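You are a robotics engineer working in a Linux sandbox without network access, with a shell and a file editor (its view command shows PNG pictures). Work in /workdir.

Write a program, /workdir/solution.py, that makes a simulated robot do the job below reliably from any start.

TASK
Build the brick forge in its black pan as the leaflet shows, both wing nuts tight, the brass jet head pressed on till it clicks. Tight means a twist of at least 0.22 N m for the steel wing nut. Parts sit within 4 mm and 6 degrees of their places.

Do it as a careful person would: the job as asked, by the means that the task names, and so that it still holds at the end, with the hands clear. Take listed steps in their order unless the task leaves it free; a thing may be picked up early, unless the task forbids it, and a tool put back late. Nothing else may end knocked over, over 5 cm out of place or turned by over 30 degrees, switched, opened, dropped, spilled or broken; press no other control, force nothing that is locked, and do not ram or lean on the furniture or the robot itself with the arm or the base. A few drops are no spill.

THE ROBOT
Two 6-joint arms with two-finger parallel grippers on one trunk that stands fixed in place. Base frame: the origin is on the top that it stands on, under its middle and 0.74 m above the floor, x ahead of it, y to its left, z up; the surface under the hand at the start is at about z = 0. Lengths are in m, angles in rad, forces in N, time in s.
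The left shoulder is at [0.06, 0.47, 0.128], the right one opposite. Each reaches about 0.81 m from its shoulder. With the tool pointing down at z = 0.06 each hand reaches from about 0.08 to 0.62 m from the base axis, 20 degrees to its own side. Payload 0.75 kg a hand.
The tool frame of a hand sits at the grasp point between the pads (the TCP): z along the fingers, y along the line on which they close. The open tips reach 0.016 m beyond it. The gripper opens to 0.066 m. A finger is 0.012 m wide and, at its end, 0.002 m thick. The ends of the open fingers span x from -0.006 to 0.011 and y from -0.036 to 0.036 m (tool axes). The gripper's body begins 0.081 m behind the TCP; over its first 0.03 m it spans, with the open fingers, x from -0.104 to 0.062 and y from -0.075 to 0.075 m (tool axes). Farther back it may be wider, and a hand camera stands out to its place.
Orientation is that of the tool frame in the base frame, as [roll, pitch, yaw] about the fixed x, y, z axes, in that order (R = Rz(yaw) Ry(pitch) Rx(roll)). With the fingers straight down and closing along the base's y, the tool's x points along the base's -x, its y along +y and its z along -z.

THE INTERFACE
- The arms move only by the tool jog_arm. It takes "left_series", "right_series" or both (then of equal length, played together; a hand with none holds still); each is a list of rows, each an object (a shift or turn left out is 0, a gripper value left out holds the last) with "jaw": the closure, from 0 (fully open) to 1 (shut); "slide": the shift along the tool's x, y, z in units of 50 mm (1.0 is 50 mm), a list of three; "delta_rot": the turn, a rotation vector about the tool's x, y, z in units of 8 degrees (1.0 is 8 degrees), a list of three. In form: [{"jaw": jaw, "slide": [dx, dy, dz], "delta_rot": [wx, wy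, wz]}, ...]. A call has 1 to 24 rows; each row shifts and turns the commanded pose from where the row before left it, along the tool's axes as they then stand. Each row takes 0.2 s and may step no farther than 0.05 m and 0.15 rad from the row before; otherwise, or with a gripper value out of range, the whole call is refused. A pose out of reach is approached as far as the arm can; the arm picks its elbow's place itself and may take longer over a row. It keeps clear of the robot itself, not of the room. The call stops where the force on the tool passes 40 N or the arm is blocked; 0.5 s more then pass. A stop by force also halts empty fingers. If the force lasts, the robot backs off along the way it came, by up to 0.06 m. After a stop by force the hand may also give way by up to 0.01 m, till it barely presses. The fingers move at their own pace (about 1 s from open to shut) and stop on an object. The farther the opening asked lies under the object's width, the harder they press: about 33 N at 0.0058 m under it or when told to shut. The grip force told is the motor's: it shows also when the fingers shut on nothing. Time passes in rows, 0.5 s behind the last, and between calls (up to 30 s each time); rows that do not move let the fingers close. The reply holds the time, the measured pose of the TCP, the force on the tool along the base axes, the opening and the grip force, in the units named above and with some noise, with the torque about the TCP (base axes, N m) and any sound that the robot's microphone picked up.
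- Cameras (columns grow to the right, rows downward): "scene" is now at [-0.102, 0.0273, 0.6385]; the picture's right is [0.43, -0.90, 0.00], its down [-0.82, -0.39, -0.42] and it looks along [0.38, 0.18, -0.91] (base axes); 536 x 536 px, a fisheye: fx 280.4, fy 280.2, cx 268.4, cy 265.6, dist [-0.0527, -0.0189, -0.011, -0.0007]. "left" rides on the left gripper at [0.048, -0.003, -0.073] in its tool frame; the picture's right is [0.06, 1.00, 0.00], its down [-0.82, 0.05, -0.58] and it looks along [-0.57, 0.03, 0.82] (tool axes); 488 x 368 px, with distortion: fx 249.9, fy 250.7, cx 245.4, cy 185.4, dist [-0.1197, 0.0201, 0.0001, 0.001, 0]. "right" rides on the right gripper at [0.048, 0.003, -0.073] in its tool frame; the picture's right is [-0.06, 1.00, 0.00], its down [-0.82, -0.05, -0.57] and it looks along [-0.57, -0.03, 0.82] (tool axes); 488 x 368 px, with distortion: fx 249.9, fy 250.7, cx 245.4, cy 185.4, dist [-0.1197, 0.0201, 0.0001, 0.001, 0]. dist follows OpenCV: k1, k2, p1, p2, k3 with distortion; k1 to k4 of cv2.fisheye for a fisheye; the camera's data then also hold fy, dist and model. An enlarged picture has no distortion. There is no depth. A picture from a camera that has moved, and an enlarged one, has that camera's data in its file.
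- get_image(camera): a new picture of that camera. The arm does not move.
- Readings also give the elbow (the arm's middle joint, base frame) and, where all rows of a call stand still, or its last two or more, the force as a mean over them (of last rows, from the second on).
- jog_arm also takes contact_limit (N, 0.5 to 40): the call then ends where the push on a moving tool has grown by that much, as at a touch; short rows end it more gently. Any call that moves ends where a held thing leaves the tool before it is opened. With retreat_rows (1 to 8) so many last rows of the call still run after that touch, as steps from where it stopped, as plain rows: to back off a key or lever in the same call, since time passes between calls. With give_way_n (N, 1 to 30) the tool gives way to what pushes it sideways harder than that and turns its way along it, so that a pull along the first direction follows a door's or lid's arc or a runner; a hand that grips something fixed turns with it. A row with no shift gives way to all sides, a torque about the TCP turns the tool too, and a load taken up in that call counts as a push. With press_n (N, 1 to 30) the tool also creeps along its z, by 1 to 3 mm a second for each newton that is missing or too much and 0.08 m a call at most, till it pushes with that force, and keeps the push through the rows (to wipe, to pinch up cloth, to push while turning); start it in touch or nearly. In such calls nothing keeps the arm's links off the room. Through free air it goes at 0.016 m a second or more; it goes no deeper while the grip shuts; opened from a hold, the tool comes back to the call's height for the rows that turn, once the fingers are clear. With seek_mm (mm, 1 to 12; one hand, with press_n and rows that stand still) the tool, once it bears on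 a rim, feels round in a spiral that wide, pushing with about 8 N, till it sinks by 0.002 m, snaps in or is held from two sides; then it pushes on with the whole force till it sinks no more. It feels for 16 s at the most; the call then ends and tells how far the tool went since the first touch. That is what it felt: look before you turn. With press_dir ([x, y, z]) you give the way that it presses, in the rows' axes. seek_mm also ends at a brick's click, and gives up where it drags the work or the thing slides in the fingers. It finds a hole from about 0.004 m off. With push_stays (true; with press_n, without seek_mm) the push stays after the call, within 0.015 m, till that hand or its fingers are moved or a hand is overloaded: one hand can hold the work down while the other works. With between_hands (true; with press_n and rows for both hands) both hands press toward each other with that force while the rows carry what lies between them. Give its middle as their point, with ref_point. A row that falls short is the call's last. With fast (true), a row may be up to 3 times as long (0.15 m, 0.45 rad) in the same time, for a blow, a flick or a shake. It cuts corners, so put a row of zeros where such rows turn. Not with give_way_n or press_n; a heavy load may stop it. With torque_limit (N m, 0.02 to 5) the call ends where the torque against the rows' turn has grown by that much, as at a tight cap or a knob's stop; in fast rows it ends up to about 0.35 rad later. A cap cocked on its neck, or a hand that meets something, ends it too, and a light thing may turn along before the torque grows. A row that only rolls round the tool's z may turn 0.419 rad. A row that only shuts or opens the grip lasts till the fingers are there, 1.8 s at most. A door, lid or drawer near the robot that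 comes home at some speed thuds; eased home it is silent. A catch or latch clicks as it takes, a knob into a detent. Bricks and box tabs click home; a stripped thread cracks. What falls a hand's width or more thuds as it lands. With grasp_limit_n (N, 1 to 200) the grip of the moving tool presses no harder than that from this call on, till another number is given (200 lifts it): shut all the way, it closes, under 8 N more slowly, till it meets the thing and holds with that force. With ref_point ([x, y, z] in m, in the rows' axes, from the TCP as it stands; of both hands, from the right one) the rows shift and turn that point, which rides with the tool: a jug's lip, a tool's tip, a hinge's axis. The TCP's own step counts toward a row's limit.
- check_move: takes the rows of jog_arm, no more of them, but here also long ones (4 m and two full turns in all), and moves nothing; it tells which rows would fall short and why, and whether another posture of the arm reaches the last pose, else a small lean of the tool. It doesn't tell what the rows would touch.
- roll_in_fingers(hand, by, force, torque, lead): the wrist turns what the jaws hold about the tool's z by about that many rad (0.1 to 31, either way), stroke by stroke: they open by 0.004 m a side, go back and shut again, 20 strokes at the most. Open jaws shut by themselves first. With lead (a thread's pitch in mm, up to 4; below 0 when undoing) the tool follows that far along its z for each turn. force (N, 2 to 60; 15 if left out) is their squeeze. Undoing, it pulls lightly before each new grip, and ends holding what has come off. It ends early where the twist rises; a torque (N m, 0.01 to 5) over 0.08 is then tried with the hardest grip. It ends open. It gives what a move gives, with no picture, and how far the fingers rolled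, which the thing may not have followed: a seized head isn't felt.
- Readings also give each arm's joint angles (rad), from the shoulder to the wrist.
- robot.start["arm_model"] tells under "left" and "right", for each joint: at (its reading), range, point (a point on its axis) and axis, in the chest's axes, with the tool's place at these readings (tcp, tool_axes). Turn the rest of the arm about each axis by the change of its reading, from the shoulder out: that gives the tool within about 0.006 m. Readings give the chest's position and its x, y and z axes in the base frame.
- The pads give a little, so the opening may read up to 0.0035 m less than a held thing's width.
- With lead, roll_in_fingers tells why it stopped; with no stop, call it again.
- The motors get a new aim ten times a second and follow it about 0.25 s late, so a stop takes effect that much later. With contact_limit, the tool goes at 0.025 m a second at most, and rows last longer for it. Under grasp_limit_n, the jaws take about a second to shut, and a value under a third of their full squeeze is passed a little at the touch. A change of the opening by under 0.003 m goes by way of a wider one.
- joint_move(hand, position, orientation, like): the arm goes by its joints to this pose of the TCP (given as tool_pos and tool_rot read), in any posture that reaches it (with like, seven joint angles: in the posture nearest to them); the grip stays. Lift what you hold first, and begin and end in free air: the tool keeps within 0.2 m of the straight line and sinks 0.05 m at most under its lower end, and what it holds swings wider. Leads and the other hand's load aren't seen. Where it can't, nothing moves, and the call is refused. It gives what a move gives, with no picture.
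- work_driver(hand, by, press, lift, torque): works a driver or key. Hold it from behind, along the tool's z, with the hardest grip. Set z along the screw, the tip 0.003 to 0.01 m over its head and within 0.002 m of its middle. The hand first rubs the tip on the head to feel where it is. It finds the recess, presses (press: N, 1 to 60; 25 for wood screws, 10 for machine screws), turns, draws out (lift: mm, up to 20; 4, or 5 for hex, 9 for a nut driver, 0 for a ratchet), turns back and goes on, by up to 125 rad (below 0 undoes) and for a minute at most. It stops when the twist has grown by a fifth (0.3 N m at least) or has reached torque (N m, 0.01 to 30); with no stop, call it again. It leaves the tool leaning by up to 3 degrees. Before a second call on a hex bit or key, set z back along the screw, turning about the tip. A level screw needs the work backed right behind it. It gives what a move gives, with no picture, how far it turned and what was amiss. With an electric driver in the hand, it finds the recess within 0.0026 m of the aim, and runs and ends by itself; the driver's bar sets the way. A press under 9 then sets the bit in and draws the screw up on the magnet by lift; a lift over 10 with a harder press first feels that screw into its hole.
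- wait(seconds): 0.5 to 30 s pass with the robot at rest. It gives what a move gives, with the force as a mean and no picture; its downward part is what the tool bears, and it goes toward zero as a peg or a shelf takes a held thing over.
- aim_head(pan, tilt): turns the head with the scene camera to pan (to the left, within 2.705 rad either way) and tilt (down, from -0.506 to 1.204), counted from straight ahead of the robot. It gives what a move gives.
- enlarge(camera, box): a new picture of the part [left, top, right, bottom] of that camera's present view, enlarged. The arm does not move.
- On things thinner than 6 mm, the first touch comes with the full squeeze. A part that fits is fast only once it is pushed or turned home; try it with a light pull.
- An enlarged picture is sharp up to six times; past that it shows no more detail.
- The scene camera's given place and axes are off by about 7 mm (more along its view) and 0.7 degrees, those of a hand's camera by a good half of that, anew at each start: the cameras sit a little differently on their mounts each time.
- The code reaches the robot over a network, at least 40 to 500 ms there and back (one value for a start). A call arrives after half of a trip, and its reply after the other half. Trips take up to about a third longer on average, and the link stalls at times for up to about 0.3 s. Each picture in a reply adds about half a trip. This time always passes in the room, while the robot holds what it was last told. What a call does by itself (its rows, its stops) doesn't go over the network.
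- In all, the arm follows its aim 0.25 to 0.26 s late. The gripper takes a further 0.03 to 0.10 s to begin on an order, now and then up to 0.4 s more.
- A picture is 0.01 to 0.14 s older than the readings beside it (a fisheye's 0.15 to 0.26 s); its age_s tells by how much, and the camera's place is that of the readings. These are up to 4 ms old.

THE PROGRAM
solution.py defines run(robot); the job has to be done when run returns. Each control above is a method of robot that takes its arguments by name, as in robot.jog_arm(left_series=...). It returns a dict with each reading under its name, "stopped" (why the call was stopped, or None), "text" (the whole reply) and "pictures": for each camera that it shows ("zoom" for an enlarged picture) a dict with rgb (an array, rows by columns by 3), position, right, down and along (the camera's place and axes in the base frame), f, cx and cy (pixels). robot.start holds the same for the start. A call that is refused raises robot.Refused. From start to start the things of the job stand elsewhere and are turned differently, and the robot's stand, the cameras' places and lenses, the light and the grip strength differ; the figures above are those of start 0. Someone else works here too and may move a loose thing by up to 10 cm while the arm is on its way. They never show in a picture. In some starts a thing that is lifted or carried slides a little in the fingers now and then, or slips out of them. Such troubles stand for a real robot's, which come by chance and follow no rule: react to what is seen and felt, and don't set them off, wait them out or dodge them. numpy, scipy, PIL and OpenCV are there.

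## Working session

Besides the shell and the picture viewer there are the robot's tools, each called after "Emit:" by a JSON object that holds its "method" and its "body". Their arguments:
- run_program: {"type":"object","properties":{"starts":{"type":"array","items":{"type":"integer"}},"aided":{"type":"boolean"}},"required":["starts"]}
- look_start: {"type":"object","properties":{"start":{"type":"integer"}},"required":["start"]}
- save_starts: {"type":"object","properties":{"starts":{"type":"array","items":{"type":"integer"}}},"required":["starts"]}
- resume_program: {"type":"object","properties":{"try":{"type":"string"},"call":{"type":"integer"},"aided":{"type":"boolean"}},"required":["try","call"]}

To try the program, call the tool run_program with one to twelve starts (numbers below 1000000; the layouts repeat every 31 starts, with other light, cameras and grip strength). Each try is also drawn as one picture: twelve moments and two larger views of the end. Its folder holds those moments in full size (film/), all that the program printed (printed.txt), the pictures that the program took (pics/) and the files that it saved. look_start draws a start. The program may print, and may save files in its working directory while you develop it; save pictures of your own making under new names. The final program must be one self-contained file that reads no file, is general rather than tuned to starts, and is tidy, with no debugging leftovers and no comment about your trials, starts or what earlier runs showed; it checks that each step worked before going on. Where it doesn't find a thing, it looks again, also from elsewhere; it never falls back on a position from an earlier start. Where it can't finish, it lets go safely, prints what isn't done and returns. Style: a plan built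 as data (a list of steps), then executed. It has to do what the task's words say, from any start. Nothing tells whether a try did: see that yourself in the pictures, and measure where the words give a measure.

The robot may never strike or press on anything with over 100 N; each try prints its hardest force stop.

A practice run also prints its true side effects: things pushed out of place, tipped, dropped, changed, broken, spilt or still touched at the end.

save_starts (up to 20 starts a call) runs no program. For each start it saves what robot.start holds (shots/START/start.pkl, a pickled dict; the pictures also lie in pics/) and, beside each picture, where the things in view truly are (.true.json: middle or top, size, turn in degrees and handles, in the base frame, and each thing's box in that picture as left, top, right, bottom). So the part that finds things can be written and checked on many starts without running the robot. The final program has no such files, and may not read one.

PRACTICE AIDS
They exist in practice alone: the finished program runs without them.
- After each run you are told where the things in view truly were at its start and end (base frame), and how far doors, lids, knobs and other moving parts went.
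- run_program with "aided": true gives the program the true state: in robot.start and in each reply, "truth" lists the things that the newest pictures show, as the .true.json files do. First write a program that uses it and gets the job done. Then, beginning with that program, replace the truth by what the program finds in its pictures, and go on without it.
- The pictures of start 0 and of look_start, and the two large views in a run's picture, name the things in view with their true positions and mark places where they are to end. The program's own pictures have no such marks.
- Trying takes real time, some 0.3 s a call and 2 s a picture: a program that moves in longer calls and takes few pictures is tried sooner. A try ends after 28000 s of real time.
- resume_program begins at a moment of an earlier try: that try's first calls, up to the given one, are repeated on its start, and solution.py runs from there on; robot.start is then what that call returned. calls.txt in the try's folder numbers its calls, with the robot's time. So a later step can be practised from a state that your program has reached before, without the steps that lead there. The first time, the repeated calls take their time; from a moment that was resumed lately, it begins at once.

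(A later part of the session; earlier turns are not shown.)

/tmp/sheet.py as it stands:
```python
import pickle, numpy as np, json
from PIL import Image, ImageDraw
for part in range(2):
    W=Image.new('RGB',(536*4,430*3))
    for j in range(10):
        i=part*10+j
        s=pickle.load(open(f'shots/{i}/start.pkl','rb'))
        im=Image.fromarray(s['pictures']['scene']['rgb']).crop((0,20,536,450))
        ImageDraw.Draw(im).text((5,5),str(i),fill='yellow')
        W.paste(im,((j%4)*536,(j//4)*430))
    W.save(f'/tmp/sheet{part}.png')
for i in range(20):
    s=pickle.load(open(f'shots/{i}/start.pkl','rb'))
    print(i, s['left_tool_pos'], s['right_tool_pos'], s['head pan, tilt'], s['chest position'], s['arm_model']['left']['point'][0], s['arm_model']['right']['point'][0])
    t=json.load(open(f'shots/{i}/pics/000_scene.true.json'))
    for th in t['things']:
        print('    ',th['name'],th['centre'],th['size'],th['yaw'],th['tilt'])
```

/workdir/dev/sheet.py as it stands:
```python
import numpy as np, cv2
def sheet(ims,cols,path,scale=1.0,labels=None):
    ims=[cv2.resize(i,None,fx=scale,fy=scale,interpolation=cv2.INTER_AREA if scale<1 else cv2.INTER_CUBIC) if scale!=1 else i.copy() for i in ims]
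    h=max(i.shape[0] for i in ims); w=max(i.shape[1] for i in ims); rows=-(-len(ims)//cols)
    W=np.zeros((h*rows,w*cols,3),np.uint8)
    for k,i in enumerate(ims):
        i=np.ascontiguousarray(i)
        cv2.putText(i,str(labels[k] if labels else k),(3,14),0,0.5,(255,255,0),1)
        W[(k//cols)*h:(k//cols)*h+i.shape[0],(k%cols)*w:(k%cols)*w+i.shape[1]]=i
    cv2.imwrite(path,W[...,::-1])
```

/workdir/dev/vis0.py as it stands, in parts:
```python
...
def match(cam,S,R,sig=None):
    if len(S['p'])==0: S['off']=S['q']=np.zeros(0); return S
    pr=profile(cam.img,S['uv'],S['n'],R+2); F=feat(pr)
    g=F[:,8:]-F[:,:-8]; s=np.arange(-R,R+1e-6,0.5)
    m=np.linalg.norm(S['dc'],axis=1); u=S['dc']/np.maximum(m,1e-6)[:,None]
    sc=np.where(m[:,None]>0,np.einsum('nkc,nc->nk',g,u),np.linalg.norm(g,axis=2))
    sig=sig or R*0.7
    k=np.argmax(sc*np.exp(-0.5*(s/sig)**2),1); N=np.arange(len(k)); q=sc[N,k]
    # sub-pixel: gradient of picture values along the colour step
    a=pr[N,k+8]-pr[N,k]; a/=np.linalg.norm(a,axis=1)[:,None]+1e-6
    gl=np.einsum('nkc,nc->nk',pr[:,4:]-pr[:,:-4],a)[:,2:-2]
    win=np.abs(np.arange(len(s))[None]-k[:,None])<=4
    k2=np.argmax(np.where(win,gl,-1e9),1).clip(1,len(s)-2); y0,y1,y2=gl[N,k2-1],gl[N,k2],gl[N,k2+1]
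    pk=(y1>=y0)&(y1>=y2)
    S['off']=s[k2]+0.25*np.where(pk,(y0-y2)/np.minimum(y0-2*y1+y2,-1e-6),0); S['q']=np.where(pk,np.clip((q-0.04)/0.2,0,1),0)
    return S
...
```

View /tmp/a.png

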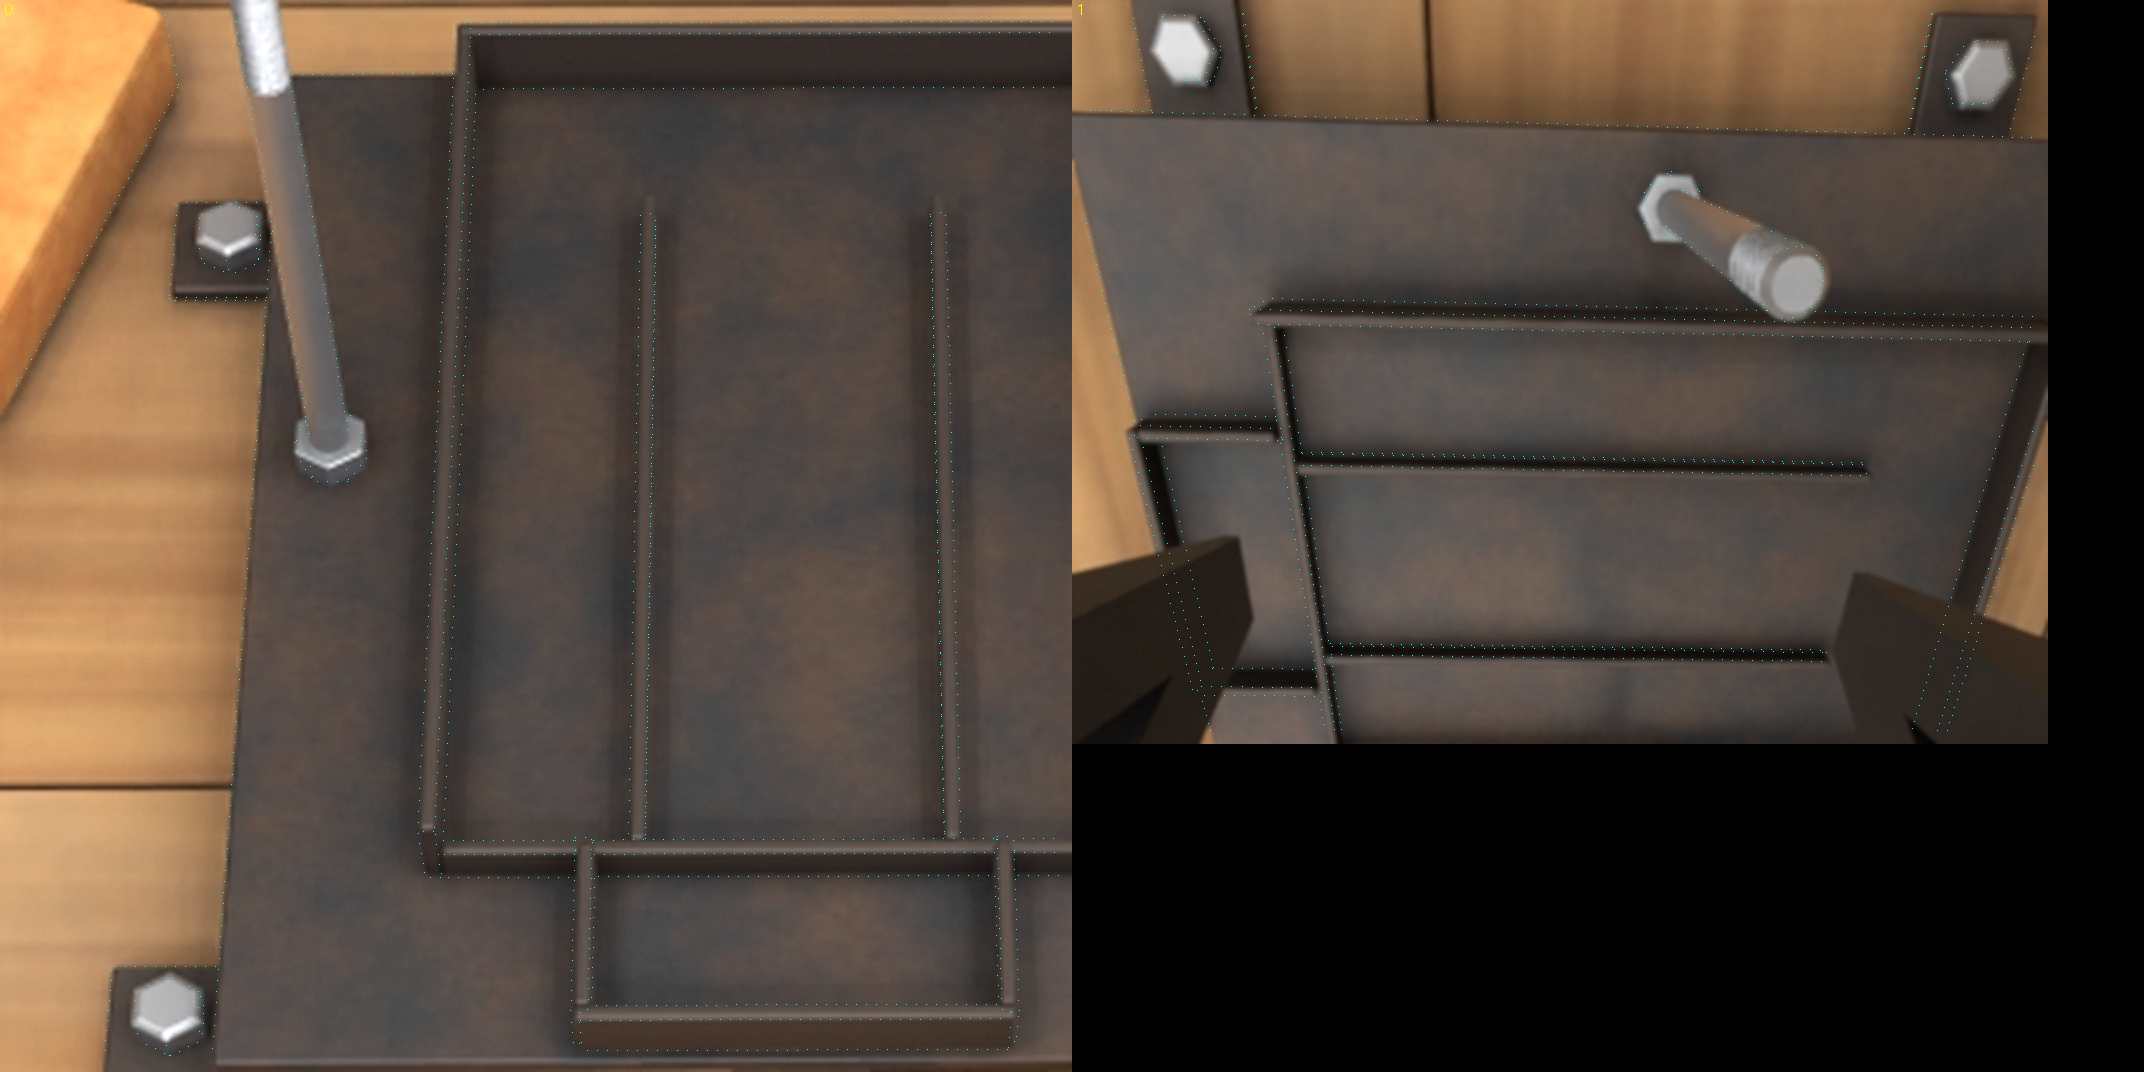

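```bash
mkdir -p /workdir/src; cd /workdir/src
cat > p0_head.py <<'E'
"""Builds the brick forge in its pan, in the order of the leaflet.

One Kalman filter keeps the poses of all parts together with the errors of the
arms and cameras.  It is fed by fitting edge models of the parts to enlarged
pictures.  The job is the list PLAN; each step is checked before the next one.
Lengths are in m and angles in rad unless a name says otherwise.
"""
import itertools
from collections import namedtuple

import cv2
import numpy as np
from scipy.spatial import ConvexHull
from scipy.spatial.transform import Rotation

cv2.setNumThreads(1)
DEG = np.pi / 180
X, Y, Z = np.eye(3)


class Trouble(Exception):
    """An attempt did not work; it may be made again."""


# ---------------------------------------------------------------- rigid motions

def rot(vector):
    return Rotation.from_rotvec(np.asarray(vector, float)).as_matrix()


def rotvec(R):
    return Rotation.from_matrix(R).as_rotvec()


def pose(R=np.eye(3), p=(0, 0, 0)):
    """Homogeneous transform; stacks of rotations or points give a stack."""
    R, p = np.asarray(R, float), np.asarray(p, float)
    T = np.zeros(np.broadcast_shapes(R.shape[:-2], p.shape[:-1]) + (4, 4))
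    T[..., :3, :3], T[..., :3, 3], T[..., 3, 3] = R, p, 1
    return T


def shift(x=0.0, y=0.0, z=0.0):
    return pose(p=(x, y, z))


def turn(axis, angle):
    return pose(rot(np.multiply.outer(angle, axis)))


def planar(x, y, yaw, z=0.0):
    return pose(rot(yaw * Z), (x, y, z))


def inv(T):
    Rt = np.swapaxes(T[..., :3, :3], -1, -2)
    return pose(Rt, -(Rt @ T[..., :3, 3:])[..., 0])


def apply(T, points):
    return np.asarray(points) @ np.swapaxes(T[..., :3, :3], -1, -2) + (T[:3, 3] if T.ndim == 2 else T[:, None, :3, 3])


def twist(x):
    return pose(rot(x[3:]), x[:3])


def untwist(T):
    return np.r_[T[:3, 3], rotvec(T[:3, :3])]


def adjoint(T):
    """Carries a small motion (shift, turn) from the frame T to its parent frame."""
    R, A = T[:3, :3], np.zeros((6, 6))
    A[:3, :3] = A[3:, 3:] = R
    A[:3, 3:] = np.cross(T[:3, 3], R.T).T
    return A


def unit(v):
    return v / (np.linalg.norm(v, axis=-1, keepdims=True) + 1e-12)


def wrap(angle, period=2 * np.pi):
    return (angle + period / 2) % period - period / 2


def heading(T):
    return np.arctan2(T[1, 0], T[0, 0])


def tilt(T):
    return np.arccos(np.clip(T[2, 2], -1, 1))


def spread(shift_mm, turn_deg):
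    """Covariance of a small motion from standard deviations (one for all axes, or three)."""
    return np.diag(np.r_[np.ones(3) * shift_mm * 1e-3, np.ones(3) * turn_deg * DEG] ** 2)


E
cat > p1_shapes.py <<'E'
# ---------------------------------------------------------------- shapes

COLOURS = dict(wood=(190, 135, 80), orange=(228, 140, 62), white=(215, 200, 172), black=(62, 54, 50),
               steel=(160, 158, 160), brass=(190, 135, 25), iron=(74, 60, 52), hole=(30, 24, 20),
               finger=(32, 28, 25), paper=(170, 165, 160))


def features(rgb):
    """Brightness and two colour ratios on a log scale, so that steps do not depend on exposure."""
    log = np.log(np.asarray(rgb, np.float32) + 12)
    r, g, b = log[..., 0], log[..., 1], log[..., 2]
    return np.stack([(r + g + b) / 3, 1.5 * (r - b), 2.0 * (r - g)], -1)


class Solid:
    """A convex piece.  Without a colour it only hides things; weight is the trust in its edges."""

    def __init__(self, points, colour=None, weight=1.0, rounding=0.0, radius=None):
        points = np.asarray(points, float)
        hull = ConvexHull(points)
        faces = hull.equations
        self.colour = np.full(3, np.nan) if colour is None else features(COLOURS[colour])
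        self.weight, self.rounding, self.radius = weight if colour else 0.0, rounding, radius
        self.planes = faces[np.unique(np.round(faces, 5) + 0.0, axis=0, return_index=True)[1]]
        self.triangles = points[hull.simplices]
        i, k = np.nonzero(hull.neighbors > np.arange(len(faces))[:, None])
        n1, n2 = faces[i, :3], faces[hull.neighbors[i, k], :3]
        edges = np.stack([self.triangles[i, (k + 1) % 3], self.triangles[i, (k + 2) % 3], n1, n2])
        self.edges = edges[:, (n1 * n2).sum(1) < 0.9999]
        self.middle, self.half = (points.max(0) + points.min(0)) / 2, np.ptp(points, axis=0) / 2
        self.reach = np.linalg.norm(points - self.middle, axis=1).max()

    def hit(self, origin, rays):
        """Indices of the rays that meet the solid, their lengths and the normals met."""
        c = self.middle - origin
        k = np.flatnonzero(c @ c - (rays @ c) ** 2 < self.reach ** 2)
        slope = rays[k] @ self.planes[:, :3].T
        t = -(self.planes[:, :3] @ origin + self.planes[:, 3]) / np.where(slope == 0, 1e-12, slope)
        entries = np.where(slope < 0, t, -np.inf)
        near = entries.max(1)
        ok = (near > 0) & (near < np.where(slope >= 0, t, np.inf).min(1))
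        return k[ok], near[ok], self.planes[entries[ok].argmax(1), :3]

    def gap(self, points):
        """Distance of points from the solid, never overstated; below zero inside it."""
        d = np.abs(points - self.middle)
        if self.radius:
            d = np.stack([np.hypot(d[:, 0], d[:, 1]) - self.radius, d[:, 2] - self.half[2]], 1)
        else:
            d = d - self.half
        outline = np.linalg.norm(np.maximum(d, 0), axis=1) + np.minimum(d.max(1), 0)
        if self.radius:
            return outline
        return np.maximum(outline, (points @ self.planes[:, :3].T + self.planes[:, 3]).max(1))

    def skin(self, step):
        points = []
        for a, b, c in self.triangles:
            n = int(np.linalg.norm([a - b, b - c, c - a], axis=1).max() / step * 1.5) + 1
            u, v = np.nonzero(np.add.outer(np.arange(n + 1), np.arange(n + 1)) <= n)
            points.append(a + np.outer(u / n, b - a) + np.outer(v / n, c - a))
        points = np.vstack([self.edges[0], self.edges[1]] + points)
        return points[np.unique(np.round(points / step), axis=0, return_index=True)[1]]


def box(xs, ys, zs, *look, **options):
    return Solid(list(itertools.product(xs, ys, zs)), *look, **options)


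def lathe(profile, colour=None, weight=1.0, at=(0, 0), sides=24, phase=0.0):
    angles = phase + np.arange(sides) * 2 * np.pi / sides
    points = [(at[0] + r * np.cos(a), at[1] + r * np.sin(a), z) for r, z in profile for a in angles]
    return Solid(points, colour, weight, radius=max(r for r, _ in profile))


def cylinder(r, z0, z1, *look, **options):
    return lathe([(r, z0), (r, z1)], *look, **options)


def brick(sx, sy, sz, colour):
    levels = ((0.0015, 0), (0.0003, 0.004), (0.0003, sz))
    corners = [(a * (sx / 2 - inset), b * (sy / 2 - inset), z) for inset, z in levels for a in (-1, 1) for b in (-1, 1)]
    return [Solid(corners, colour, rounding=0.0017)]


FLOOR_Z = 0.028     # top of the pan's plate
ROOF_Z = 0.113      # top of the walls
STRAP_Z = 0.0255    # top of the roof's strap over the roof's underside
COLLAR_Z = 0.061
ROD_Y, ROD_Z = 0.089, 0.1515
PITCH = 0.00125
FLANGE_Z, TUBE_Z = 0.050, 0.115
HUB_R, HUB_Z = 0.0094, 0.013


def pan_shape():
    """The pan; its origin is on the table between the rods and its x points to the back."""
    def rim(xs, ys, top):
        return box(xs, ys, (FLOOR_Z, top), 'black', 0.3)

    solids = [box((-0.1346, 0.097), (-0.104, 0.104), (FLOOR_Z - 0.003, FLOOR_Z), 'black'),
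              rim((0.093, 0.096), (-0.0674, 0.0674), 0.0432), rim((-0.0955, -0.0925), (-0.0674, 0.0674), 0.0355),
              rim((-0.132, -0.129), (-0.0395, 0.0395), 0.038)]
    for s in (-1, 1):
        solids += [lathe([(0.004, FLOOR_Z), (0.004, ROD_Z - 0.001), (0.003, ROD_Z)], 'steel', at=(0, s * ROD_Y), sides=16),
                   cylinder(0.0068, FLOOR_Z, FLOOR_Z + 0.006, 'steel', 0.4, at=(0, s * ROD_Y), sides=6, phase=np.pi / 2),
                   rim((-0.0955, 0.096), (s * 0.0644, s * 0.0674), 0.0432),
                   rim((-0.0925, 0.0588), (s * 0.0275, s * 0.0305), 0.0315),
                   rim((-0.132, -0.0955), (s * 0.0365, s * 0.0395), 0.038)]
        for x in (-0.1113, 0.0737):
            solids += [box((x - 0.0123, x + 0.0123), (s * 0.08, s * 0.1282), (0, 0.0028), 'black'),
                       cylinder(0.0068, 0.0028, 0.0088, 'steel', 0.4, at=(x, s * 0.1163), sides=6)]
    return solids


def nut_shape():
    wing = [(0.008, 0.001), (0.014, 0.003), (0.0235, 0.015), (0.0235, 0.022), (0.021, 0.025), (0.015, 0.025), (0.008, HUB_Z)]
    return [cylinder(HUB_R, 0, HUB_Z, 'steel'), cylinder(0.005, HUB_Z, HUB_Z + 1e-4, 'hole')] + [
        Solid([(s * x, y, z) for x, z in wing for y in (-0.00225, 0.00225)], 'steel') for s in (-1, 1)]


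SHAPES = dict(
    pan=pan_shape(),
    tile=brick(0.15, 0.052, 0.025, 'orange'),
    back=brick(0.126, 0.032, 0.085, 'white'),
    wall=brick(0.15, 0.032, 0.085, 'white'),
    door=brick(0.07, 0.032, 0.055, 'orange'),
    roof=[box((-0.0915, 0.0915), (-0.0627, 0.0627), (0, 0.025), 'white', rounding=0.0005),
          box((-0.0163, 0.0163), (-0.1035, 0.1035), (0.0225, STRAP_Z), 'iron'),
          cylinder(0.0142, STRAP_Z, COLLAR_Z, 'iron')],
    nut=nut_shape(),
    tube=[cylinder(0.0105, 0, TUBE_Z, 'iron'), cylinder(0.0145, FLANGE_Z, 0.057, 'iron')],
    jet=[lathe([(0.015, 0), (0.015, 0.034), (0.005, 0.041)], 'brass'), cylinder(0.005, 0.041, 0.045, 'brass', 0.3),
         cylinder(0.0032, 0.045, 0.054, 'brass', 0.5)],
    leaflet=[Solid([(x, y, z) for x, z in ((-0.0965, 0), (0.0965, 0), (0, 0.265)) for y in (-0.21, 0.21)], 'paper')],
    holder=[box((-0.025, 0.025), (-0.085, 0.085), (0, 0.006), 'iron'),
            box((-0.025, 0.025), (-0.085, -0.03), (0.006, 0.04), 'iron')])

SHOULDERS = dict(left=np.array([0.06, 0.47, 0.128]), right=np.array([0.06, -0.47, 0.128]))
TABLE = [box((-0.15, 0.72), (-0.62, 0.62), (-0.03, 0), 'wood', 0)]
TRUNK = [cylinder(0.06, 0, 0.03, sides=8), cylinder(0.036, 0, 0.55, sides=8)] + [
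    solid for p in SHOULDERS.values() for solid in (cylinder(0.115, 0, 0.025, at=p[:2], sides=8),
                                                    cylinder(0.075, 0, 0.16, at=p[:2], sides=8))]


def slices(*levels):
    return [(x, y, z) for z, xs, ys in levels for x in xs for y in ys]


def finger_shape(s):
    """One finger in the tool's axes, with its pad at y = 0."""
    tip = (0.016, (-0.003, 0.009), (0, s * 0.001))
    middle = (-0.032, (-0.025, 0.020), (s * 0.004, s * 0.025))
    root = (-0.055, (-0.032, 0.028), (s * 0.008, s * 0.028))
    carriage = (-0.075, (-0.03, 0.026), (s * 0.008, s * 0.04))
    return [Solid(slices(tip, middle), 'finger'), Solid(slices(middle, root)), Solid(slices(root, carriage))]


FINGERS = {s: finger_shape(s) for s in (-1, 1)}
PALM = [box((-0.026, 0.018), (-0.076, 0.076), (-0.102, -0.071)), box((-0.042, 0.022), (-0.032, 0.032), (-0.22, -0.1)),
        box((-0.12, -0.035), (-0.03, 0.03), (-0.15, -0.095))]
LENS = [box((0.018, 0.061), (-0.014, 0.014), (-0.09, -0.066))]
LINK = [box((-0.035, 0.035), (-0.035, 0.035), (-0.02, 0.32))]


def skin(solids, step=0.007):
    return np.vstack([solid.skin(step) for solid in solids])


E
cat > p2_see.py <<'E'
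# ---------------------------------------------------------------- fitting shapes to pictures

Edges = namedtuple('Edges', 'points pixels normals steps weights')
Fit = namedtuple('Fit', 'motion information pull share count')


class View:
    """An enlarged (pinhole) picture.  T is the camera's pose as now believed."""

    def __init__(self, camera, picture):
        self.camera, self.rgb = camera, np.asarray(picture['rgb'])
        self.f, self.centre = picture['f'], np.array([picture['cx'], picture['cy']])
        axes = np.array([picture['right'], picture['down'], picture['along']]).T
        self.T = self.told = pose(Rotation.from_matrix(axes).as_matrix(), picture['position'])
        self.size = np.array(self.rgb.shape[1::-1])

    def project(self, points):
        Q = apply(inv(self.T), points)
        return Q[..., :2] / np.maximum(Q[..., 2:], 1e-3) * self.f + self.centre

    def inside(self, pixels, margin=6):
        return ((pixels > margin) & (pixels < self.size - 1 - margin)).all(-1)

    def rays(self, pixels):
        return unit(np.c_[(pixels - self.centre) / self.f, np.ones(len(pixels))] @ self.T[:3, :3].T)

    def cast(self, pixels, scene):
        """Depth, solid (its id) and expected colour features at these pixels."""
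        rays, eye = self.rays(pixels), self.T[:3, 3]
        depth, owner, colour = np.full(len(rays), np.inf), np.zeros(len(rays), np.int64), np.full((len(rays), 3), np.nan)
        for T, solids in scene:
            origin, local = (eye - T[:3, 3]) @ T[:3, :3], rays @ T[:3, :3]
            for solid in solids:
                k, t, normals = solid.hit(origin, local)
                nearer = t < depth[k]
                k = k[nearer]
                depth[k], owner[k] = t[nearer], id(solid)
                colour[k] = solid.colour + np.outer(np.maximum(normals[nearer] @ T[2, :3], 0) - 1, (0.45, 0, 0))
        return depth, owner, colour

    def edges(self, T, solids, scene, count=220):
        """Points on the visible edges of a shape at T, with the colour step expected across each."""
        eye, rows = apply(inv(T), self.T[:3, 3]), []
        for solid in (solid for solid in solids if solid.weight):
            a, b, n1, n2 = solid.edges
            front1, front2, bend = ((eye - a) * n1).sum(1) > 0, ((eye - a) * n2).sum(1) > 0, (n1 * n2).sum(1)
            outward = unit(np.cross(b - a, eye - a))
            outward *= np.sign(((n1 + n2) * outward).sum(1))[:, None]
            corner = (n1 + n2) / (1 + bend[:, None])
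            inset = solid.rounding * (np.where((front1 ^ front2)[:, None], outward, unit(corner)) - corner)
            shown = (front1 ^ front2) | (front1 & front2 & (bend < 0.8))
            rows.append((a[shown], b[shown], inset[shown], np.full(shown.sum(), solid.weight), np.full(shown.sum(), id(solid))))
        a, b, inset, weights, owners = map(np.concatenate, zip(*rows))
        lengths = np.linalg.norm(self.project(apply(T, a)) - self.project(apply(T, b)), axis=1).clip(1e-6, 900)
        ends = np.cumsum(lengths)
        marks = np.arange(1.0, ends[-1], np.clip(ends[-1] / count, 2.5, 9))
        k = np.searchsorted(ends, marks)
        points = b[k] + ((ends[k] - marks) / lengths[k])[:, None] * (a - b)[k]
        world = apply(T, points)
        pixels = self.project(world)
        keep = self.inside(pixels) & ((world - self.T[:3, 3]) @ self.T[:3, 2] > 0.02)
        k, points, world, pixels = k[keep], points[keep], world[keep], pixels[keep]
        normals = unit(self.project(apply(T, points + 1e-4 * unit(b - a)[k])) - pixels)[:, ::-1] * (1, -1)
        probes = np.vstack([pixels, pixels - 2 * normals, pixels + 2 * normals])
        depth, owner, colour = (np.split(found, 3) for found in self.cast(probes, [(T, solids)] + scene))
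        steps = colour[2] - colour[1]
        keep = ((depth[0] > np.linalg.norm(world - self.T[:3, 3], axis=1) - 5e-4) & np.isfinite(steps[:, 0])
                & ((owner[1] == owners[k]) | (owner[2] == owners[k])))
        weights = weights[k] * np.where(world[:, 2] < 0.001, 0.3, 1)
        points = (points + inset[k])[keep]
        return Edges(points, self.project(apply(T, points)), normals[keep], steps[keep], weights[keep])

    def jacobian(self, T, points, directions):
        """Pixels that points move along directions for a small motion of their body, in its own axes."""
        C = inv(self.T) @ T
        Q = apply(C, points)
        g = (np.c_[directions, -(directions * Q[:, :2]).sum(1) / Q[:, 2]] * (self.f / Q[:, 2:])) @ C[:3, :3]
        return np.c_[g, np.cross(points, g)]

    def match(self, edges, reach):
        """Offset along its normal and quality (0 to 1) of the picture's edge nearest to each model edge."""
        offsets = np.arange(-reach - 2, reach + 2.01, 0.5)
        line = edges.pixels[:, None] + offsets[:, None] * edges.normals[:, None]
        along = (edges.normals[:, ::-1] * (-1, 1))[:, None]
        image = self.rgb.astype(np.float32)
        profile = np.mean([cv2.remap(image, (line + k * along).astype(np.float32), None, cv2.INTER_LINEAR,
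                                     borderMode=cv2.BORDER_REPLICATE) for k in (-1.5, 0, 1.5)], 0)
        F, offsets, rows = features(profile), offsets[4:-4], np.arange(len(line))
        jumps = F[:, 8:] - F[:, :-8]
        signed = np.linalg.norm(edges.steps, axis=1) > 0.1
        score = np.where(signed[:, None], np.einsum('nkc,nc->nk', jumps, unit(edges.steps)), np.linalg.norm(jumps, axis=2))
        best = np.argmax(score * np.exp(-(offsets / reach) ** 2), 1)
        light = (profile / 255) ** 2
        slope = np.einsum('nkc,nc->nk', light[:, 6:-2] - light[:, 2:-6], unit(light[rows, best + 8] - light[rows, best]))
        near = np.abs(np.arange(len(offsets)) - best[:, None]) <= 4
        peak = np.argmax(np.where(near, slope, -np.inf), 1).clip(1, len(offsets) - 2)
        y0, y1, y2 = (slope[rows, peak + k] for k in (-1, 0, 1))
        sharp = (y1 >= y0) & (y1 >= y2)
        fine = np.where(sharp, 0.25 * (y0 - y2) / np.minimum(y0 - 2 * y1 + y2, -1e-9), 0)
        return offsets[peak] + fine, sharp * np.clip((score[rows, best] - 0.04) / 0.2, 0, 1) * np.where(signed, 1, 0.3)

    def search(self, T, edges, prior):
        """The motion within the prior that lays the edges best on the picture, by a shrinking random search."""
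        use = np.linalg.norm(edges.steps, axis=1) > 0.25
        points, pixels, normals, steps, weights = (field[use] for field in edges)
        if len(points) < 12:
            return np.zeros(6)
        root = np.linalg.cholesky(prior + 1e-14 * np.eye(6))
        J = np.stack([self.jacobian(T, points, np.tile(d, (len(points), 1))) @ root for d in np.eye(2)])
        blur = np.clip(np.sqrt(np.percentile((J ** 2).sum((0, 2)), 80)) / 4, 1.5, 8)
        expected = (steps / np.maximum((steps ** 2).sum(1, keepdims=True), 0.1)).astype(np.float32)
        random, mean, scale, F = np.random.default_rng(0), np.zeros(6), np.eye(6), features(self.rgb)
        for trials in (1200, 800, 400, 400, 300, 300, 200, 200):
            smooth = cv2.GaussianBlur(F, (0, 0), blur) * np.float32(0.31 * np.hypot(blur, 1))
            z = np.vstack([mean, mean + random.standard_normal((trials, 6)) @ scale.T])
            where = (pixels + np.einsum('dnk,tk->tnd', J, z)).astype(np.float32)
            seen = sum(normals[:, d] * np.einsum('tnc,nc->tn', cv2.remap(cv2.Sobel(smooth, -1, 1 - d, d), where, None,
                                                                         cv2.INTER_LINEAR), expected) for d in (0, 1))
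            score = np.clip(seen, -0.2, 1) @ weights / weights.sum() - 0.004 * (z ** 2).sum(1)
            elite = z[np.argsort(-score)[:24]]
            mean = elite[:8].mean(0)
            scale = np.linalg.cholesky((elite - mean).T @ (elite - mean) / 20 + 0.1 * scale @ scale.T + 1e-6 * np.eye(6))
            blur = max(1.5, 0.75 * blur)
        return root @ mean

    def fit(self, T, solids, scene, prior):
        """Fits a shape expected at T, give or take the prior.  None where too little of it shows."""
        edges = self.edges(T, solids, scene)
        if len(edges.points) < 14:
            return None
        J = self.jacobian(T, edges.points, edges.normals)
        doubt = np.sqrt(np.percentile(((J @ prior) * J).sum(1), 80))
        motion = self.search(T, edges, prior) if doubt > 2.5 else np.zeros(6)
        for reach, again in ((6, doubt > 2.5), (4, False), (3, True), (2.5, False)):
            here = T @ twist(motion)
            if again:
                edges = self.edges(here, solids, scene)
                if len(edges.points) < 14:
                    return None
            edges = edges._replace(pixels=self.project(apply(here, edges.points)))
            offsets, quality = self.match(edges, reach)
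            J = self.jacobian(here, edges.points, edges.normals)
            residual, target = offsets, offsets + J @ motion
            for _ in range(3):
                w = edges.weights * quality / (1 + (3.5 * residual / reach) ** 2) / 1.2 ** 2
                information, pull = J.T @ (w[:, None] * J), J.T @ (w * target)
                motion = prior @ np.linalg.solve(np.eye(6) + information @ prior, pull)
                residual = target - J @ motion
        telling = edges.weights * np.clip(np.linalg.norm(edges.steps, axis=1) / 0.6, 0.05, 1)
        share = telling @ (quality / (1 + (residual / 1.5) ** 4)) / telling.sum()
        return Fit(motion, information, pull, share, telling.sum())


E
cat > p3_arm.py <<'E'
# ---------------------------------------------------------------- arms

UPPER_ARM, FOREARM, HAND = np.array([0.06, 0, 0.3]), 0.3, 0.2
LIMITS = np.array([[-3.0, -1.7, 0.45, -2.9, 0.25, -2.98], [3.0, 1.15, 3.0, 2.9, 2.14, 2.98]])
JOINT_AXES = np.array([Z, Y, Y, Z, Y, Z])
LINKS = np.array([0 * Z, UPPER_ARM, 0 * Z, FOREARM * Z, 0 * Z, HAND * Z])
OPEN = 0.066


def forward(side, q):
    """Frames of the six joints and of the tool for joint angles q (one set or a stack)."""
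    frames, T = [], pose(p=SHOULDERS[side])
    for axis, link, angle in zip(JOINT_AXES, LINKS, np.moveaxis(q, -1, 0)):
        frames.append(T @ turn(axis, angle))
        T = frames[-1] @ pose(p=link)
    return frames + [T]


def backward(side, T):
    """Joint angles for tool poses; out of reach, the elbow comes out straight and so beyond LIMITS."""
    wrist = T[..., :3, 3] - HAND * T[..., :3, 2] - SHOULDERS[side]
    waist = np.arctan2(wrist[..., 1], wrist[..., 0])
    d, upper = np.linalg.norm(wrist, axis=-1), np.linalg.norm(UPPER_ARM)
    slope = np.arccos(wrist[..., 2] / d)
    shoulder = slope - np.arccos(np.clip((upper ** 2 + d ** 2 - FOREARM ** 2) / (2 * upper * d), -1, 1))
    forearm = slope + np.arccos(np.clip((FOREARM ** 2 + d ** 2 - upper ** 2) / (2 * FOREARM * d), -1, 1))
    shoulder = shoulder - np.arctan2(UPPER_ARM[0], UPPER_ARM[2])
    R = (inv(turn(Z, waist) @ turn(Y, forearm)) @ T)[..., :3, :3]
    return np.stack([waist, shoulder, forearm - shoulder, np.arctan2(R[..., 1, 2], R[..., 0, 2]),
                     np.arccos(np.clip(R[..., 2, 2], -1, 1)), np.arctan2(R[..., 2, 1], -R[..., 2, 0])], -1)


def gravity(side, q, load):
    """Torque of the weight about each joint (N m)."""
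    f = forward(side, q)
    p = [frame[..., :3, 3] for frame in f]
    masses = ((1, 0.8, 0.35 * p[1] + 0.65 * p[2]), (2, 0.75, (p[2] + p[4]) / 2), (4, 0.75, 0.55 * p[4] + 0.45 * p[6]), (5, load, p[6]))
    return np.stack([sum((np.cross(at - p[j], -9.81 * mass * Z) * (f[j][..., :3, :3] @ JOINT_AXES[j])).sum(-1)
                         for link, mass, at in masses if link >= j) for j in range(6)], -1)


class Arm:
    """Moves one arm by its joints, making up for their sag and for the dead band of their friction."""

    SAG = np.array([0, -0.15, -0.2, -0.2, -0.2, 0]) * DEG           # per N m
    BAND = np.array([0.14, 0.08, 0.1, 0.12, 0.22, 0.24]) * DEG
    BAND_PER_LOAD = np.array([0, 0.09, 0.1, 0, 0, 0]) * DEG         # per N m

    def __init__(self, robot, side):
        self.robot, self.side, self.load, self.jaw = robot, side, 0.0, 0.0
        self.read(robot.start)
        self.command, self.way, self.bias = self.q.copy(), np.zeros(6), np.zeros(6)

    def read(self, reply):
        def get(name):
            return np.array(reply[f'{self.side}_{name}'])

        self.q = backward(self.side, pose(Rotation.from_euler('xyz', get('tool_rot')).as_matrix(), get('tool_pos')))
        self.opening, self.force, self.torque = float(get('opening')), get('contact_force'), get('torque')
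        self.reply = reply

    def rest(self, seconds=0.5):
        self.read(self.robot.wait(seconds=seconds))

    def lag(self, q, way):
        """How far the command has to lie beyond q for joints that move the given way."""
        torque = gravity(self.side, q, self.load)
        return self.SAG * torque + way * (self.BAND + self.BAND_PER_LOAD * np.abs(torque))

    def send(self, commands, **options):
        """Plays joint commands as rows, 0.2 s each.  Returns why the call stopped early, or None."""
        rows = []
        for command in commands:
            ends = forward(self.side, np.array([self.command, command]))[-1]
            step = untwist(inv(ends[0]) @ ends[1])
            pieces = int(max(np.linalg.norm(step[:3]) / 0.044, np.linalg.norm(step[3:]) / 0.135)) + 1
            qs = np.linspace(self.command, command, pieces + 1)
            Ts = forward(self.side, qs)[-1]
            rows += [(q, untwist(step)) for q, step in zip(qs[1:], inv(Ts[:-1]) @ Ts[1:])]
            self.command = command
        for first in range(0, len(rows), 24):
            series = [dict(slide=(step[:3] / 0.05).tolist(), delta_rot=(step[3:] / (8 * DEG)).tolist())
                      for _, step in rows[first:first + 24]]
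            self.read(self.robot.jog_arm(**{f'{self.side}_series': series}, **options))
            if self.reply['stopped']:
                self.command, self.way, self.bias = self.q + self.lag(self.q, 0), np.zeros(6), np.zeros(6)
                return self.reply['stopped']
        return None

    def follow(self, qs, free=True, **options):
        """Leads the joints through qs.  In free air, what they then fall short by corrects the next move."""
        start, aim, aims, ways = self.q, self.q, [], []
        for q in qs:
            moves = np.abs(q - aim) > 3e-4
            self.way, aim = np.where(moves, np.sign(q - aim), self.way), np.where(moves, q, aim)
            aims.append(aim)
            ways.append(self.way)
        lags = self.lag(np.array(aims), np.array(ways))
        stopped = self.send(aims + lags + self.bias, **options)
        if free and not stopped:
            stuck = (aim != start) & (np.abs(self.q - start) < 2e-4)
            band = lags[-1] - self.lag(aim, 0)
            self.bias = self.command - self.q - lags[-1] + 0.3 * stuck * band
        return stopped

    def grip(self, opening, **options):
        self.jaw = float(np.clip(1 - opening / OPEN, 0, 1))
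        self.read(self.robot.jog_arm(**{f'{self.side}_series': [dict(jaw=self.jaw)]}, **options))


E
cat > p4_world.py <<'E'
# ---------------------------------------------------------------- what is believed about the world

PARTS = {'pan': 'pan', 'tile': 'tile', 'back wall': 'back', 'first wall': 'wall', 'second wall': 'wall', 'roof': 'roof',
         'first nut': 'nut', 'second nut': 'nut', 'tube': 'tube', 'jet': 'jet', 'door': 'door',
         'leaflet': 'leaflet', 'holder': 'holder'}
DRIFT = spread(1.0, 0.15)       # of a hand, beyond what its joint offsets and flex explain
FIT_FLOOR = spread(0.2, 0.12)   # error that all edges of one fit have in common


def view_pose(picture):
    return View(None, picture).told


class World:
    """Kalman filter with six numbers for each part, camera and kind of arm error."""

    def __init__(self, robot):
        self.robot = robot
        self.arms = {side: Arm(robot, side) for side in SHOULDERS}
        self.mounts = {side: inv(forward(side, arm.q)[-1]) @ view_pose(robot.start['pictures'][side])
                       for side, arm in self.arms.items()}
        priors = {'scene': spread(np.array([7, 7, 12]), 0.7), **{name: spread(1, 1) for name in PARTS}}
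        for side in self.arms:
            priors.update({(side, 'offset'): np.eye(6) * (1.3 * DEG) ** 2, (side, 'flex'): np.eye(6) * (0.12 * DEG) ** 2,
                           (side, 'drift'): DRIFT, side: spread(3.5, 0.4)})
        self.slot = {key: slice(6 * i, 6 * i + 6) for i, key in enumerate(priors)}
        self.x, self.P = np.zeros(6 * len(priors)), np.zeros((6 * len(priors),) * 2)
        for key, prior in priors.items():
            self.P[self.slot[key], self.slot[key]] = prior
        self.poses, self.holder = {}, {}    # a held part's pose is kept in its tool's frame
        self.settled = {side: forward(side, arm.q)[-1] for side, arm in self.arms.items()}
        self.head = None

    def value(self, *key):
        return self.x[self.slot[key if len(key) > 1 else key[0]]]

    def own(self, key, block):
        J = np.zeros((6, len(self.x)))
        J[:, self.slot[key]] = block
        return J

    def age(self, side):
        """Lets the hand's drift fade and its doubt grow with the way that the hand has gone."""
        now, k = forward(side, self.arms[side].q)[-1], self.slot[side, 'drift']
        step = untwist(inv(self.settled[side]) @ now)
        keep = np.exp(-np.linalg.norm(step[:3]) / 0.4 - np.linalg.norm(step[3:]) / 4)
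        self.x[k] *= keep
        self.P[k] *= keep
        self.P[:, k] *= keep
        self.P[k, k] += (1 - keep ** 2) * DRIFT
        self.settled[side] = now

    def links(self, side):
        arm = self.arms[side]
        torque = gravity(side, arm.q, arm.load)
        return forward(side, arm.q + self.value(side, 'offset') + self.value(side, 'flex') * torque), torque

    def tool_frame(self, side):
        """The tool's true pose, and how the filter's numbers move it."""
        self.age(side)
        (*joints, T), torque = self.links(side)
        drift = self.value(side, 'drift')
        T = pose(rot(drift[3:]) @ T[:3, :3], T[:3, 3] + drift[:3])
        screws = np.array([adjoint(frame)[:, 3:] @ axis for frame, axis in zip(joints, JOINT_AXES)]).T
        return T, (self.own((side, 'offset'), screws) + self.own((side, 'flex'), screws * torque)
                   + self.own((side, 'drift'), adjoint(pose(p=T[:3, 3]))))

    def frame(self, key):
        """Pose and Jacobian of a part or a camera."""
        if key == 'scene':
            side, local = None, self.head @ twist(self.value(key))
        elif key in self.arms:
            side, local = key, self.mounts[key] @ twist(self.value(key))
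        else:
            side, local = self.holder.get(key), self.poses[key]
        parent, J = self.tool_frame(side) if side else (np.eye(4), 0)
        return parent @ local, J + self.own(key, adjoint(parent @ local))

    def at(self, name):
        return self.frame(name)[0]

    def tool(self, side):
        return self.tool_frame(side)[0]

    def joints(self, side, T):
        """The joint readings at which the tool truly stands at T."""
        drift = self.value(side, 'drift')
        q = backward(side, pose(rot(-drift[3:]) @ T[..., :3, :3], T[..., :3, 3] - drift[:3]))
        return q - self.value(side, 'offset') - self.value(side, 'flex') * gravity(side, q, self.arms[side].load)

    def update(self, H, information, pull):
        PH = self.P @ H.T
        gain = PH @ np.linalg.inv(np.eye(len(H)) + information @ H @ PH)
        self.x += gain @ pull
        self.P -= gain @ information @ PH.T
        self.P = (self.P + self.P.T) / 2
        for name in self.poses:
            self.poses[name] = self.poses[name] @ twist(self.value(name))
            self.x[self.slot[name]] = 0

    def loosen(self, key, covariance):
        self.P[self.slot[key], self.slot[key]] += covariance

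    def put(self, name, T, covariance):
        """Starts afresh on where a part is."""
        k = self.slot[name]
        self.poses[name], self.P[k], self.P[:, k] = T, 0, 0
        self.holder.pop(name, None)
        self.loosen(name, covariance)

    def hand_over(self, name, side):
        """The part rides with this hand from now on, or with none."""
        T = self.at(name)
        tool, J = self.tool_frame(side or self.holder.pop(name))
        F = np.eye(len(self.x))
        F[self.slot[name]] += (-1 if side else 1) * adjoint(inv(T)) @ J
        self.P = F @ self.P @ F.T
        self.poses[name] = inv(tool) @ T if side else T
        if side:
            self.holder[name] = side

    def constrain(self, name, goal, covariance, base=None):
        """Tells the filter that a part is at goal, in the frame of the part base if one is given."""
        (T, J), (B, JB) = self.frame(name), self.frame(base) if base else (np.eye(4), 0)
        information = np.linalg.inv(covariance)
        self.update(adjoint(inv(T)) @ (J - JB), information, information @ untwist(inv(T) @ B @ goal))

    def hand_solids(self, side, camera=None):
        T, half = self.tool(side), self.arms[side].opening / 2
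        return [(T @ shift(y=s * half), FINGERS[s]) for s in FINGERS] + [(T, PALM + (LENS if camera != side else []))]

    def arm_solids(self, side, camera=None):
        links = self.links(side)[0]
        return self.hand_solids(side, camera) + [(links[1] @ turn(Y, 0.2), LINK), (links[2], LINK)]

    def part_solids(self, but=()):
        return [(self.at(name), SHAPES[PARTS[name]]) for name in self.poses if name not in but]

    def scene(self, camera, but=()):
        return ([(np.eye(4), TABLE + TRUNK)] + self.part_solids(but)
                + [group for side in self.arms for group in self.arm_solids(side, camera)])

    def picture(self, camera, frame):
        view = View(camera, self.robot.enlarge(camera=camera, box=[int(round(v)) for v in frame])['pictures']['zoom'])
        if camera == 'scene':
            self.head = view.told
        else:
            self.arms[camera].q = backward(camera, view.told @ inv(self.mounts[camera]))
        view.T = self.at(camera)
        return view

    def measure(self, view, name, need=0.5):
        """Fits a part in a view and learns from it.  Returns the Fit, or None where the part is hidden."""
        (view.T, JC), (T, J) = self.frame(view.camera), self.frame(name)
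        H = adjoint(inv(T)) @ (J - JC)
        fit = view.fit(T, SHAPES[PARTS[name]], self.scene(view.camera, [name]), H @ self.P @ H.T + FIT_FLOOR)
        if fit and fit.share >= need:
            self.learn(H, fit)
        return fit

    def learn(self, H, fit):
        damping = np.linalg.inv(np.eye(6) + fit.information @ FIT_FLOOR)
        self.update(H, damping @ fit.information, damping @ fit.pull)


E
cat > /workdir/dev/build.sh <<'E'
#!/bin/bash
cd /workdir/src; cat p[0-9]*.py > /workdir/dev/sol.py
E
chmod +x /workdir/dev/build.sh; /workdir/dev/build.sh; cd ../dev; cat > t1.py <<'E'
from sol import *
import pickle,time
from sheet import sheet
log=pickle.load(open('/workdir/runs/006_start0/log.pkl','rb'))
print([(i,l['tag'],l.get('side')) for i,l in enumerate(log)][:45])
st=log[0]['r']
for side in SHOULDERS:
    a=Arm(type('R',(),dict(start=st)),side); print(a.q.round(3),st[side+'_joint angles'],gravity(side,a.q,0).round(2))
    print((inv(forward(side,a.q)[-1])@view_pose(st['pictures'][side])).round(4))
print({k:(v if k!='rgb' else v.shape) for k,v in st['pictures']['scene'].items()})
E
python3 t1.py
```

```text
[(0, 'start', None), (1, 'head', None), (2, 'pic', None), (3, 'pic', 'scene'), (4, 'pic', 'scene'), (5, 'pic', 'scene'), (6, 'pic', 'scene'), (7, 'pic', 'scene'), (8, 'move', 'left'), (9, 'pic', 'scene'), (10, 'pic', 'scene'), (11, 'move', 'left'), (12, 'pic', 'scene'), (13, 'pic', 'scene'), (14, 'move', 'left'), (15, 'pic', 'scene'), (16, 'pic', 'scene'), (17, 'move', 'left'), (18, 'pic', 'left'), (19, 'pic', 'left'), (20, 'pic', 'left'), (21, 'move', 'left'), (22, 'pic', 'left'), (23, 'pic', 'left'), (24, 'pic', 'left'), (25, 'move', 'left'), (26, 'pic', 'left'), (27, 'pic', 'left'), (28, 'pic', 'left'), (29, 'move', 'left'), (30, 'pic', 'left'), (31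, 'pic', 'left'), (32, 'pic', 'left'), (33, 'move', 'left'), (34, 'pic', 'left'), (35, 'pic', 'left'), (36, 'move', 'left'), (37, 'pic', 'left'), (38, 'pic', 'left'), (39, 'move', 'left'), (40, 'pic', 'left'), (41, 'pic', 'left'), (42, 'move', 'left'), (43, 'pic', 'left'), (44, 'pic', 'left')]
[-0.854 -0.082  1.321  0.     1.914 -0.853] [0.855, -0.08, 0.0, 1.321, 0.0, 1.913, 0.852] [ 0.    3.82  3.12 -0.   -0.01  0.  ]
[[ 6.050e-02 -8.161e-01 -5.748e-01  4.700e-02]
 [ 9.982e-01  4.960e-02  3.460e-02 -2.100e-03]
 [ 3.000e-04 -5.758e-01  8.176e-01 -7.320e-02]
 [ 0.000e+00  0.000e+00  0.000e+00  1.000e+00]]
[ 0.    -0.334  1.585 -0.002  1.901  0.002] [0.0, -0.333, 0.0, 1.585, -0.002, 1.901, 0.0] [ 0.    2.31  3.14  0.   -0.01  0.  ]
[[-5.900e-02 -8.173e-01 -5.731e-01  4.730e-02]
 [ 9.983e-01 -4.800e-02 -3.440e-02  2.400e-03]
 [ 6.000e-04 -5.742e-01  8.187e-01 -7.310e-02]
 [ 0.000e+00  0.000e+00  0.000e+00  1.000e+00]]
{'position': array([-0.102 ,  0.0273,  0.6385]), 'right': array([ 0.4255, -0.9049,  0.    ]), 'down': array([-0.8207, -0.3859, -0.4214]), 'along': array([ 0.3813,  0.1793, -0.9069]), 'f': 280.4, 'cx': 268.4, 'cy': 265.6, 'fy': 280.2, 'dist': array([-0.0527, -0.0189, -0.011 , -0.0007]), 'model': 'fisheye', 'age_s': 0.237, 'rgb': (536, 536, 3)}
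```

```bash
cd /workdir/dev; cat > t1.py <<'E'
from sol import *
import pickle,time
np.set_printoptions(precision=2,suppress=True,linewidth=200)
log=pickle.load(open('/workdir/runs/005_start0/log.pkl','rb'))
st=log[0]['r']
for side in SHOULDERS:
    a=Arm(type('R',(),dict(start=st)),side); M0=inv(forward(side,a.q)[-1])@view_pose(st['pictures'][side])
    for i,l in enumerate(log):
        if l['tag']=='pic' and side in l['r']['pictures']:
            a.read(log[i-1]['r']); T=forward(side,a.q)[-1]
            print(side,i,*[untwist(view_pose(p)@inv(M0)@inv(T)@pose(p=T[:3,3]))[:3]*1e3-T[:3,3]*1e3 for p in (l['r']['pictures'][side],log[i+1]['r']['pictures']['zoom'])], (inv(T)@view_pose(l['r']['pictures'][side]))[:3,3]*1e3)
E
python3 t1.py | head -24
```

```text
left 12 [ 0.12 -0.21 -0.08] [ 0.12 -0.22 -0.08] [ 46.74  -2.45 -73.2 ]
left 15 [0.16 0.57 0.18] [0.16 0.57 0.18] [ 47.28  -1.77 -73.43]
left 18 [0.32 1.35 0.1 ] [0.42 1.35 0.1 ] [ 48.21  -1.79 -73.37]
left 21 [0.81 1.6  0.21] [0.82 1.6  0.2 ] [ 48.79  -2.28 -73.38]
left 24 [ 0.55 -0.34 -0.37] [ 0.55 -0.34 -0.37] [ 46.57  -2.61 -72.69]
left 27 [-0.12  0.7  -0.39] [-0.12  0.7  -0.38] [ 47.63  -1.8  -73.14]
left 30 [ 0.41 -0.45  0.24] [ 0.41 -0.45  0.24] [ 46.73  -2.75 -73.47]
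left 33 [ 0.67 -0.5   0.19] [ 0.67 -0.51  0.19] [ 46.51  -2.78 -73.58]
left 36 [-0.03  0.47  0.32] [-0.02  0.47  0.32] [ 47.23  -1.8  -73.62]
left 39 [-0.01  0.23 -0.09] [-0.01  0.23 -0.09] [ 47.07  -2.09 -73.09]
left 42 [0.28 1.37 0.2 ] [0.28 1.37 0.2 ] [ 48.28  -1.86 -73.44]
left 45 [ 1.64 -0.36  0.01] [ 1.64 -0.36  0.11] [ 47.24  -3.85 -73.33]
left 48 [2.04 1.03 0.31] [2.04 1.03 0.31] [ 48.94  -3.15 -73.61]
left 51 [ 0.23 -0.17 -0.16] [ 0.23 -0.17 -0.16] [ 46.72  -2.34 -73.08]
left 54 [-0.16  1.05 -0.02] [-0.16  1.05 -0.03] [ 47.89  -1.76 -73.23]
left 57 [ 0.16 -0.23  0.33] [ 0.16 -0.23  0.33] [ 46.77  -2.35 -73.58]
left 60 [1.85 0.81 0.2 ] [1.85 0.81 0.2 ] [ 48.67  -3.3  -73.43]
left 63 [ 0.47 -0.1   0.26] [ 0.47 -0.1   0.26] [ 46.56  -2.21 -73.45]
left 66 [ 0.26 -0.29 -0.02] [ 0.26 -0.3  -0.02] [ 46.63  -2.47 -73.25]
left 69 [ 0.56 -0.56  0.15] [ 0.56 -0.66  0.15] [ 46.82  -2.96 -73.4 ]
left 72 [ 0.02 -0.37  0.01] [ 0.03 -0.37  0.01] [ 46.91  -2.59 -73.25]
right 75 [ 0.34 -0.12  0.21] [ 0.35 -0.12  0.21] [ 47.08   2.18 -73.21]
right 78 [-0.04 -0.34  0.26] [-0.03 -0.33  0.26] [ 47.69   2.13 -73.36]
right 81 [ 0.18 -1.04  0.03] [ 0.18 -1.04  0.03] [ 48.43   2.22 -73.11]
```

```bash
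cd /workdir/dev; cat > t1.py <<'E'
from sol import *
import pickle,time
np.set_printoptions(precision=2,suppress=True,linewidth=200)
log=pickle.load(open('/workdir/runs/005_start0/log.pkl','rb'))
st=log[0]['r']
for side in SHOULDERS:
    a=Arm(type('R',(),dict(start=st)),side); A=[];b=[];d=[]
    for i,l in enumerate(log):
        if l['tag']=='pic' and side in l['r']['pictures']:
            a.read(log[i-1]['r']); T=forward(side,a.q)[-1]
            A.append(np.c_[T[:3,:3],np.eye(3)]); b.append(view_pose(l['r']['pictures'][side])[:3,3]-T[:3,3])
            q=np.array(log[i-1]['r'][side+'_joint angles'])[[0,1,3,4,5,6]]*([-1,1,1,-1,1,-1] if side=='left' else 1)
            d.append(np.r_[(forward(side,q)[-1][:3,3]-T[:3,3])*1e3,(q-a.q)/DEG])
    A=np.vstack(A);b=np.hstack(b); x=np.linalg.lstsq(A,b,rcond=None)[0]; print(x*1e3,(A@x-b).reshape(-1,3).std(0)*1e3, np.mean(d,0),np.std(d,0))
E
python3 t1.py | head -24
```

```text
[ 47.78  -2.84 -73.45   1.04   0.45  -0.08] [0.13 0.12 0.13] [ 0.15 -0.36 -0.34 -0.01  0.11 -0.1  -0.02  0.01  0.04] [0.31 0.2  0.29 0.04 0.04 0.07 0.06 0.08 0.04]
[ 47.65   2.76 -73.09   0.49  -0.54   0.29] [0.12 0.14 0.16] [ 0.34  0.31 -0.29 -0.02  0.09 -0.06  0.02 -0.04 -0.07] [0.32 0.21 0.26 0.06 0.05 0.07 0.07 0.09 0.07]
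```

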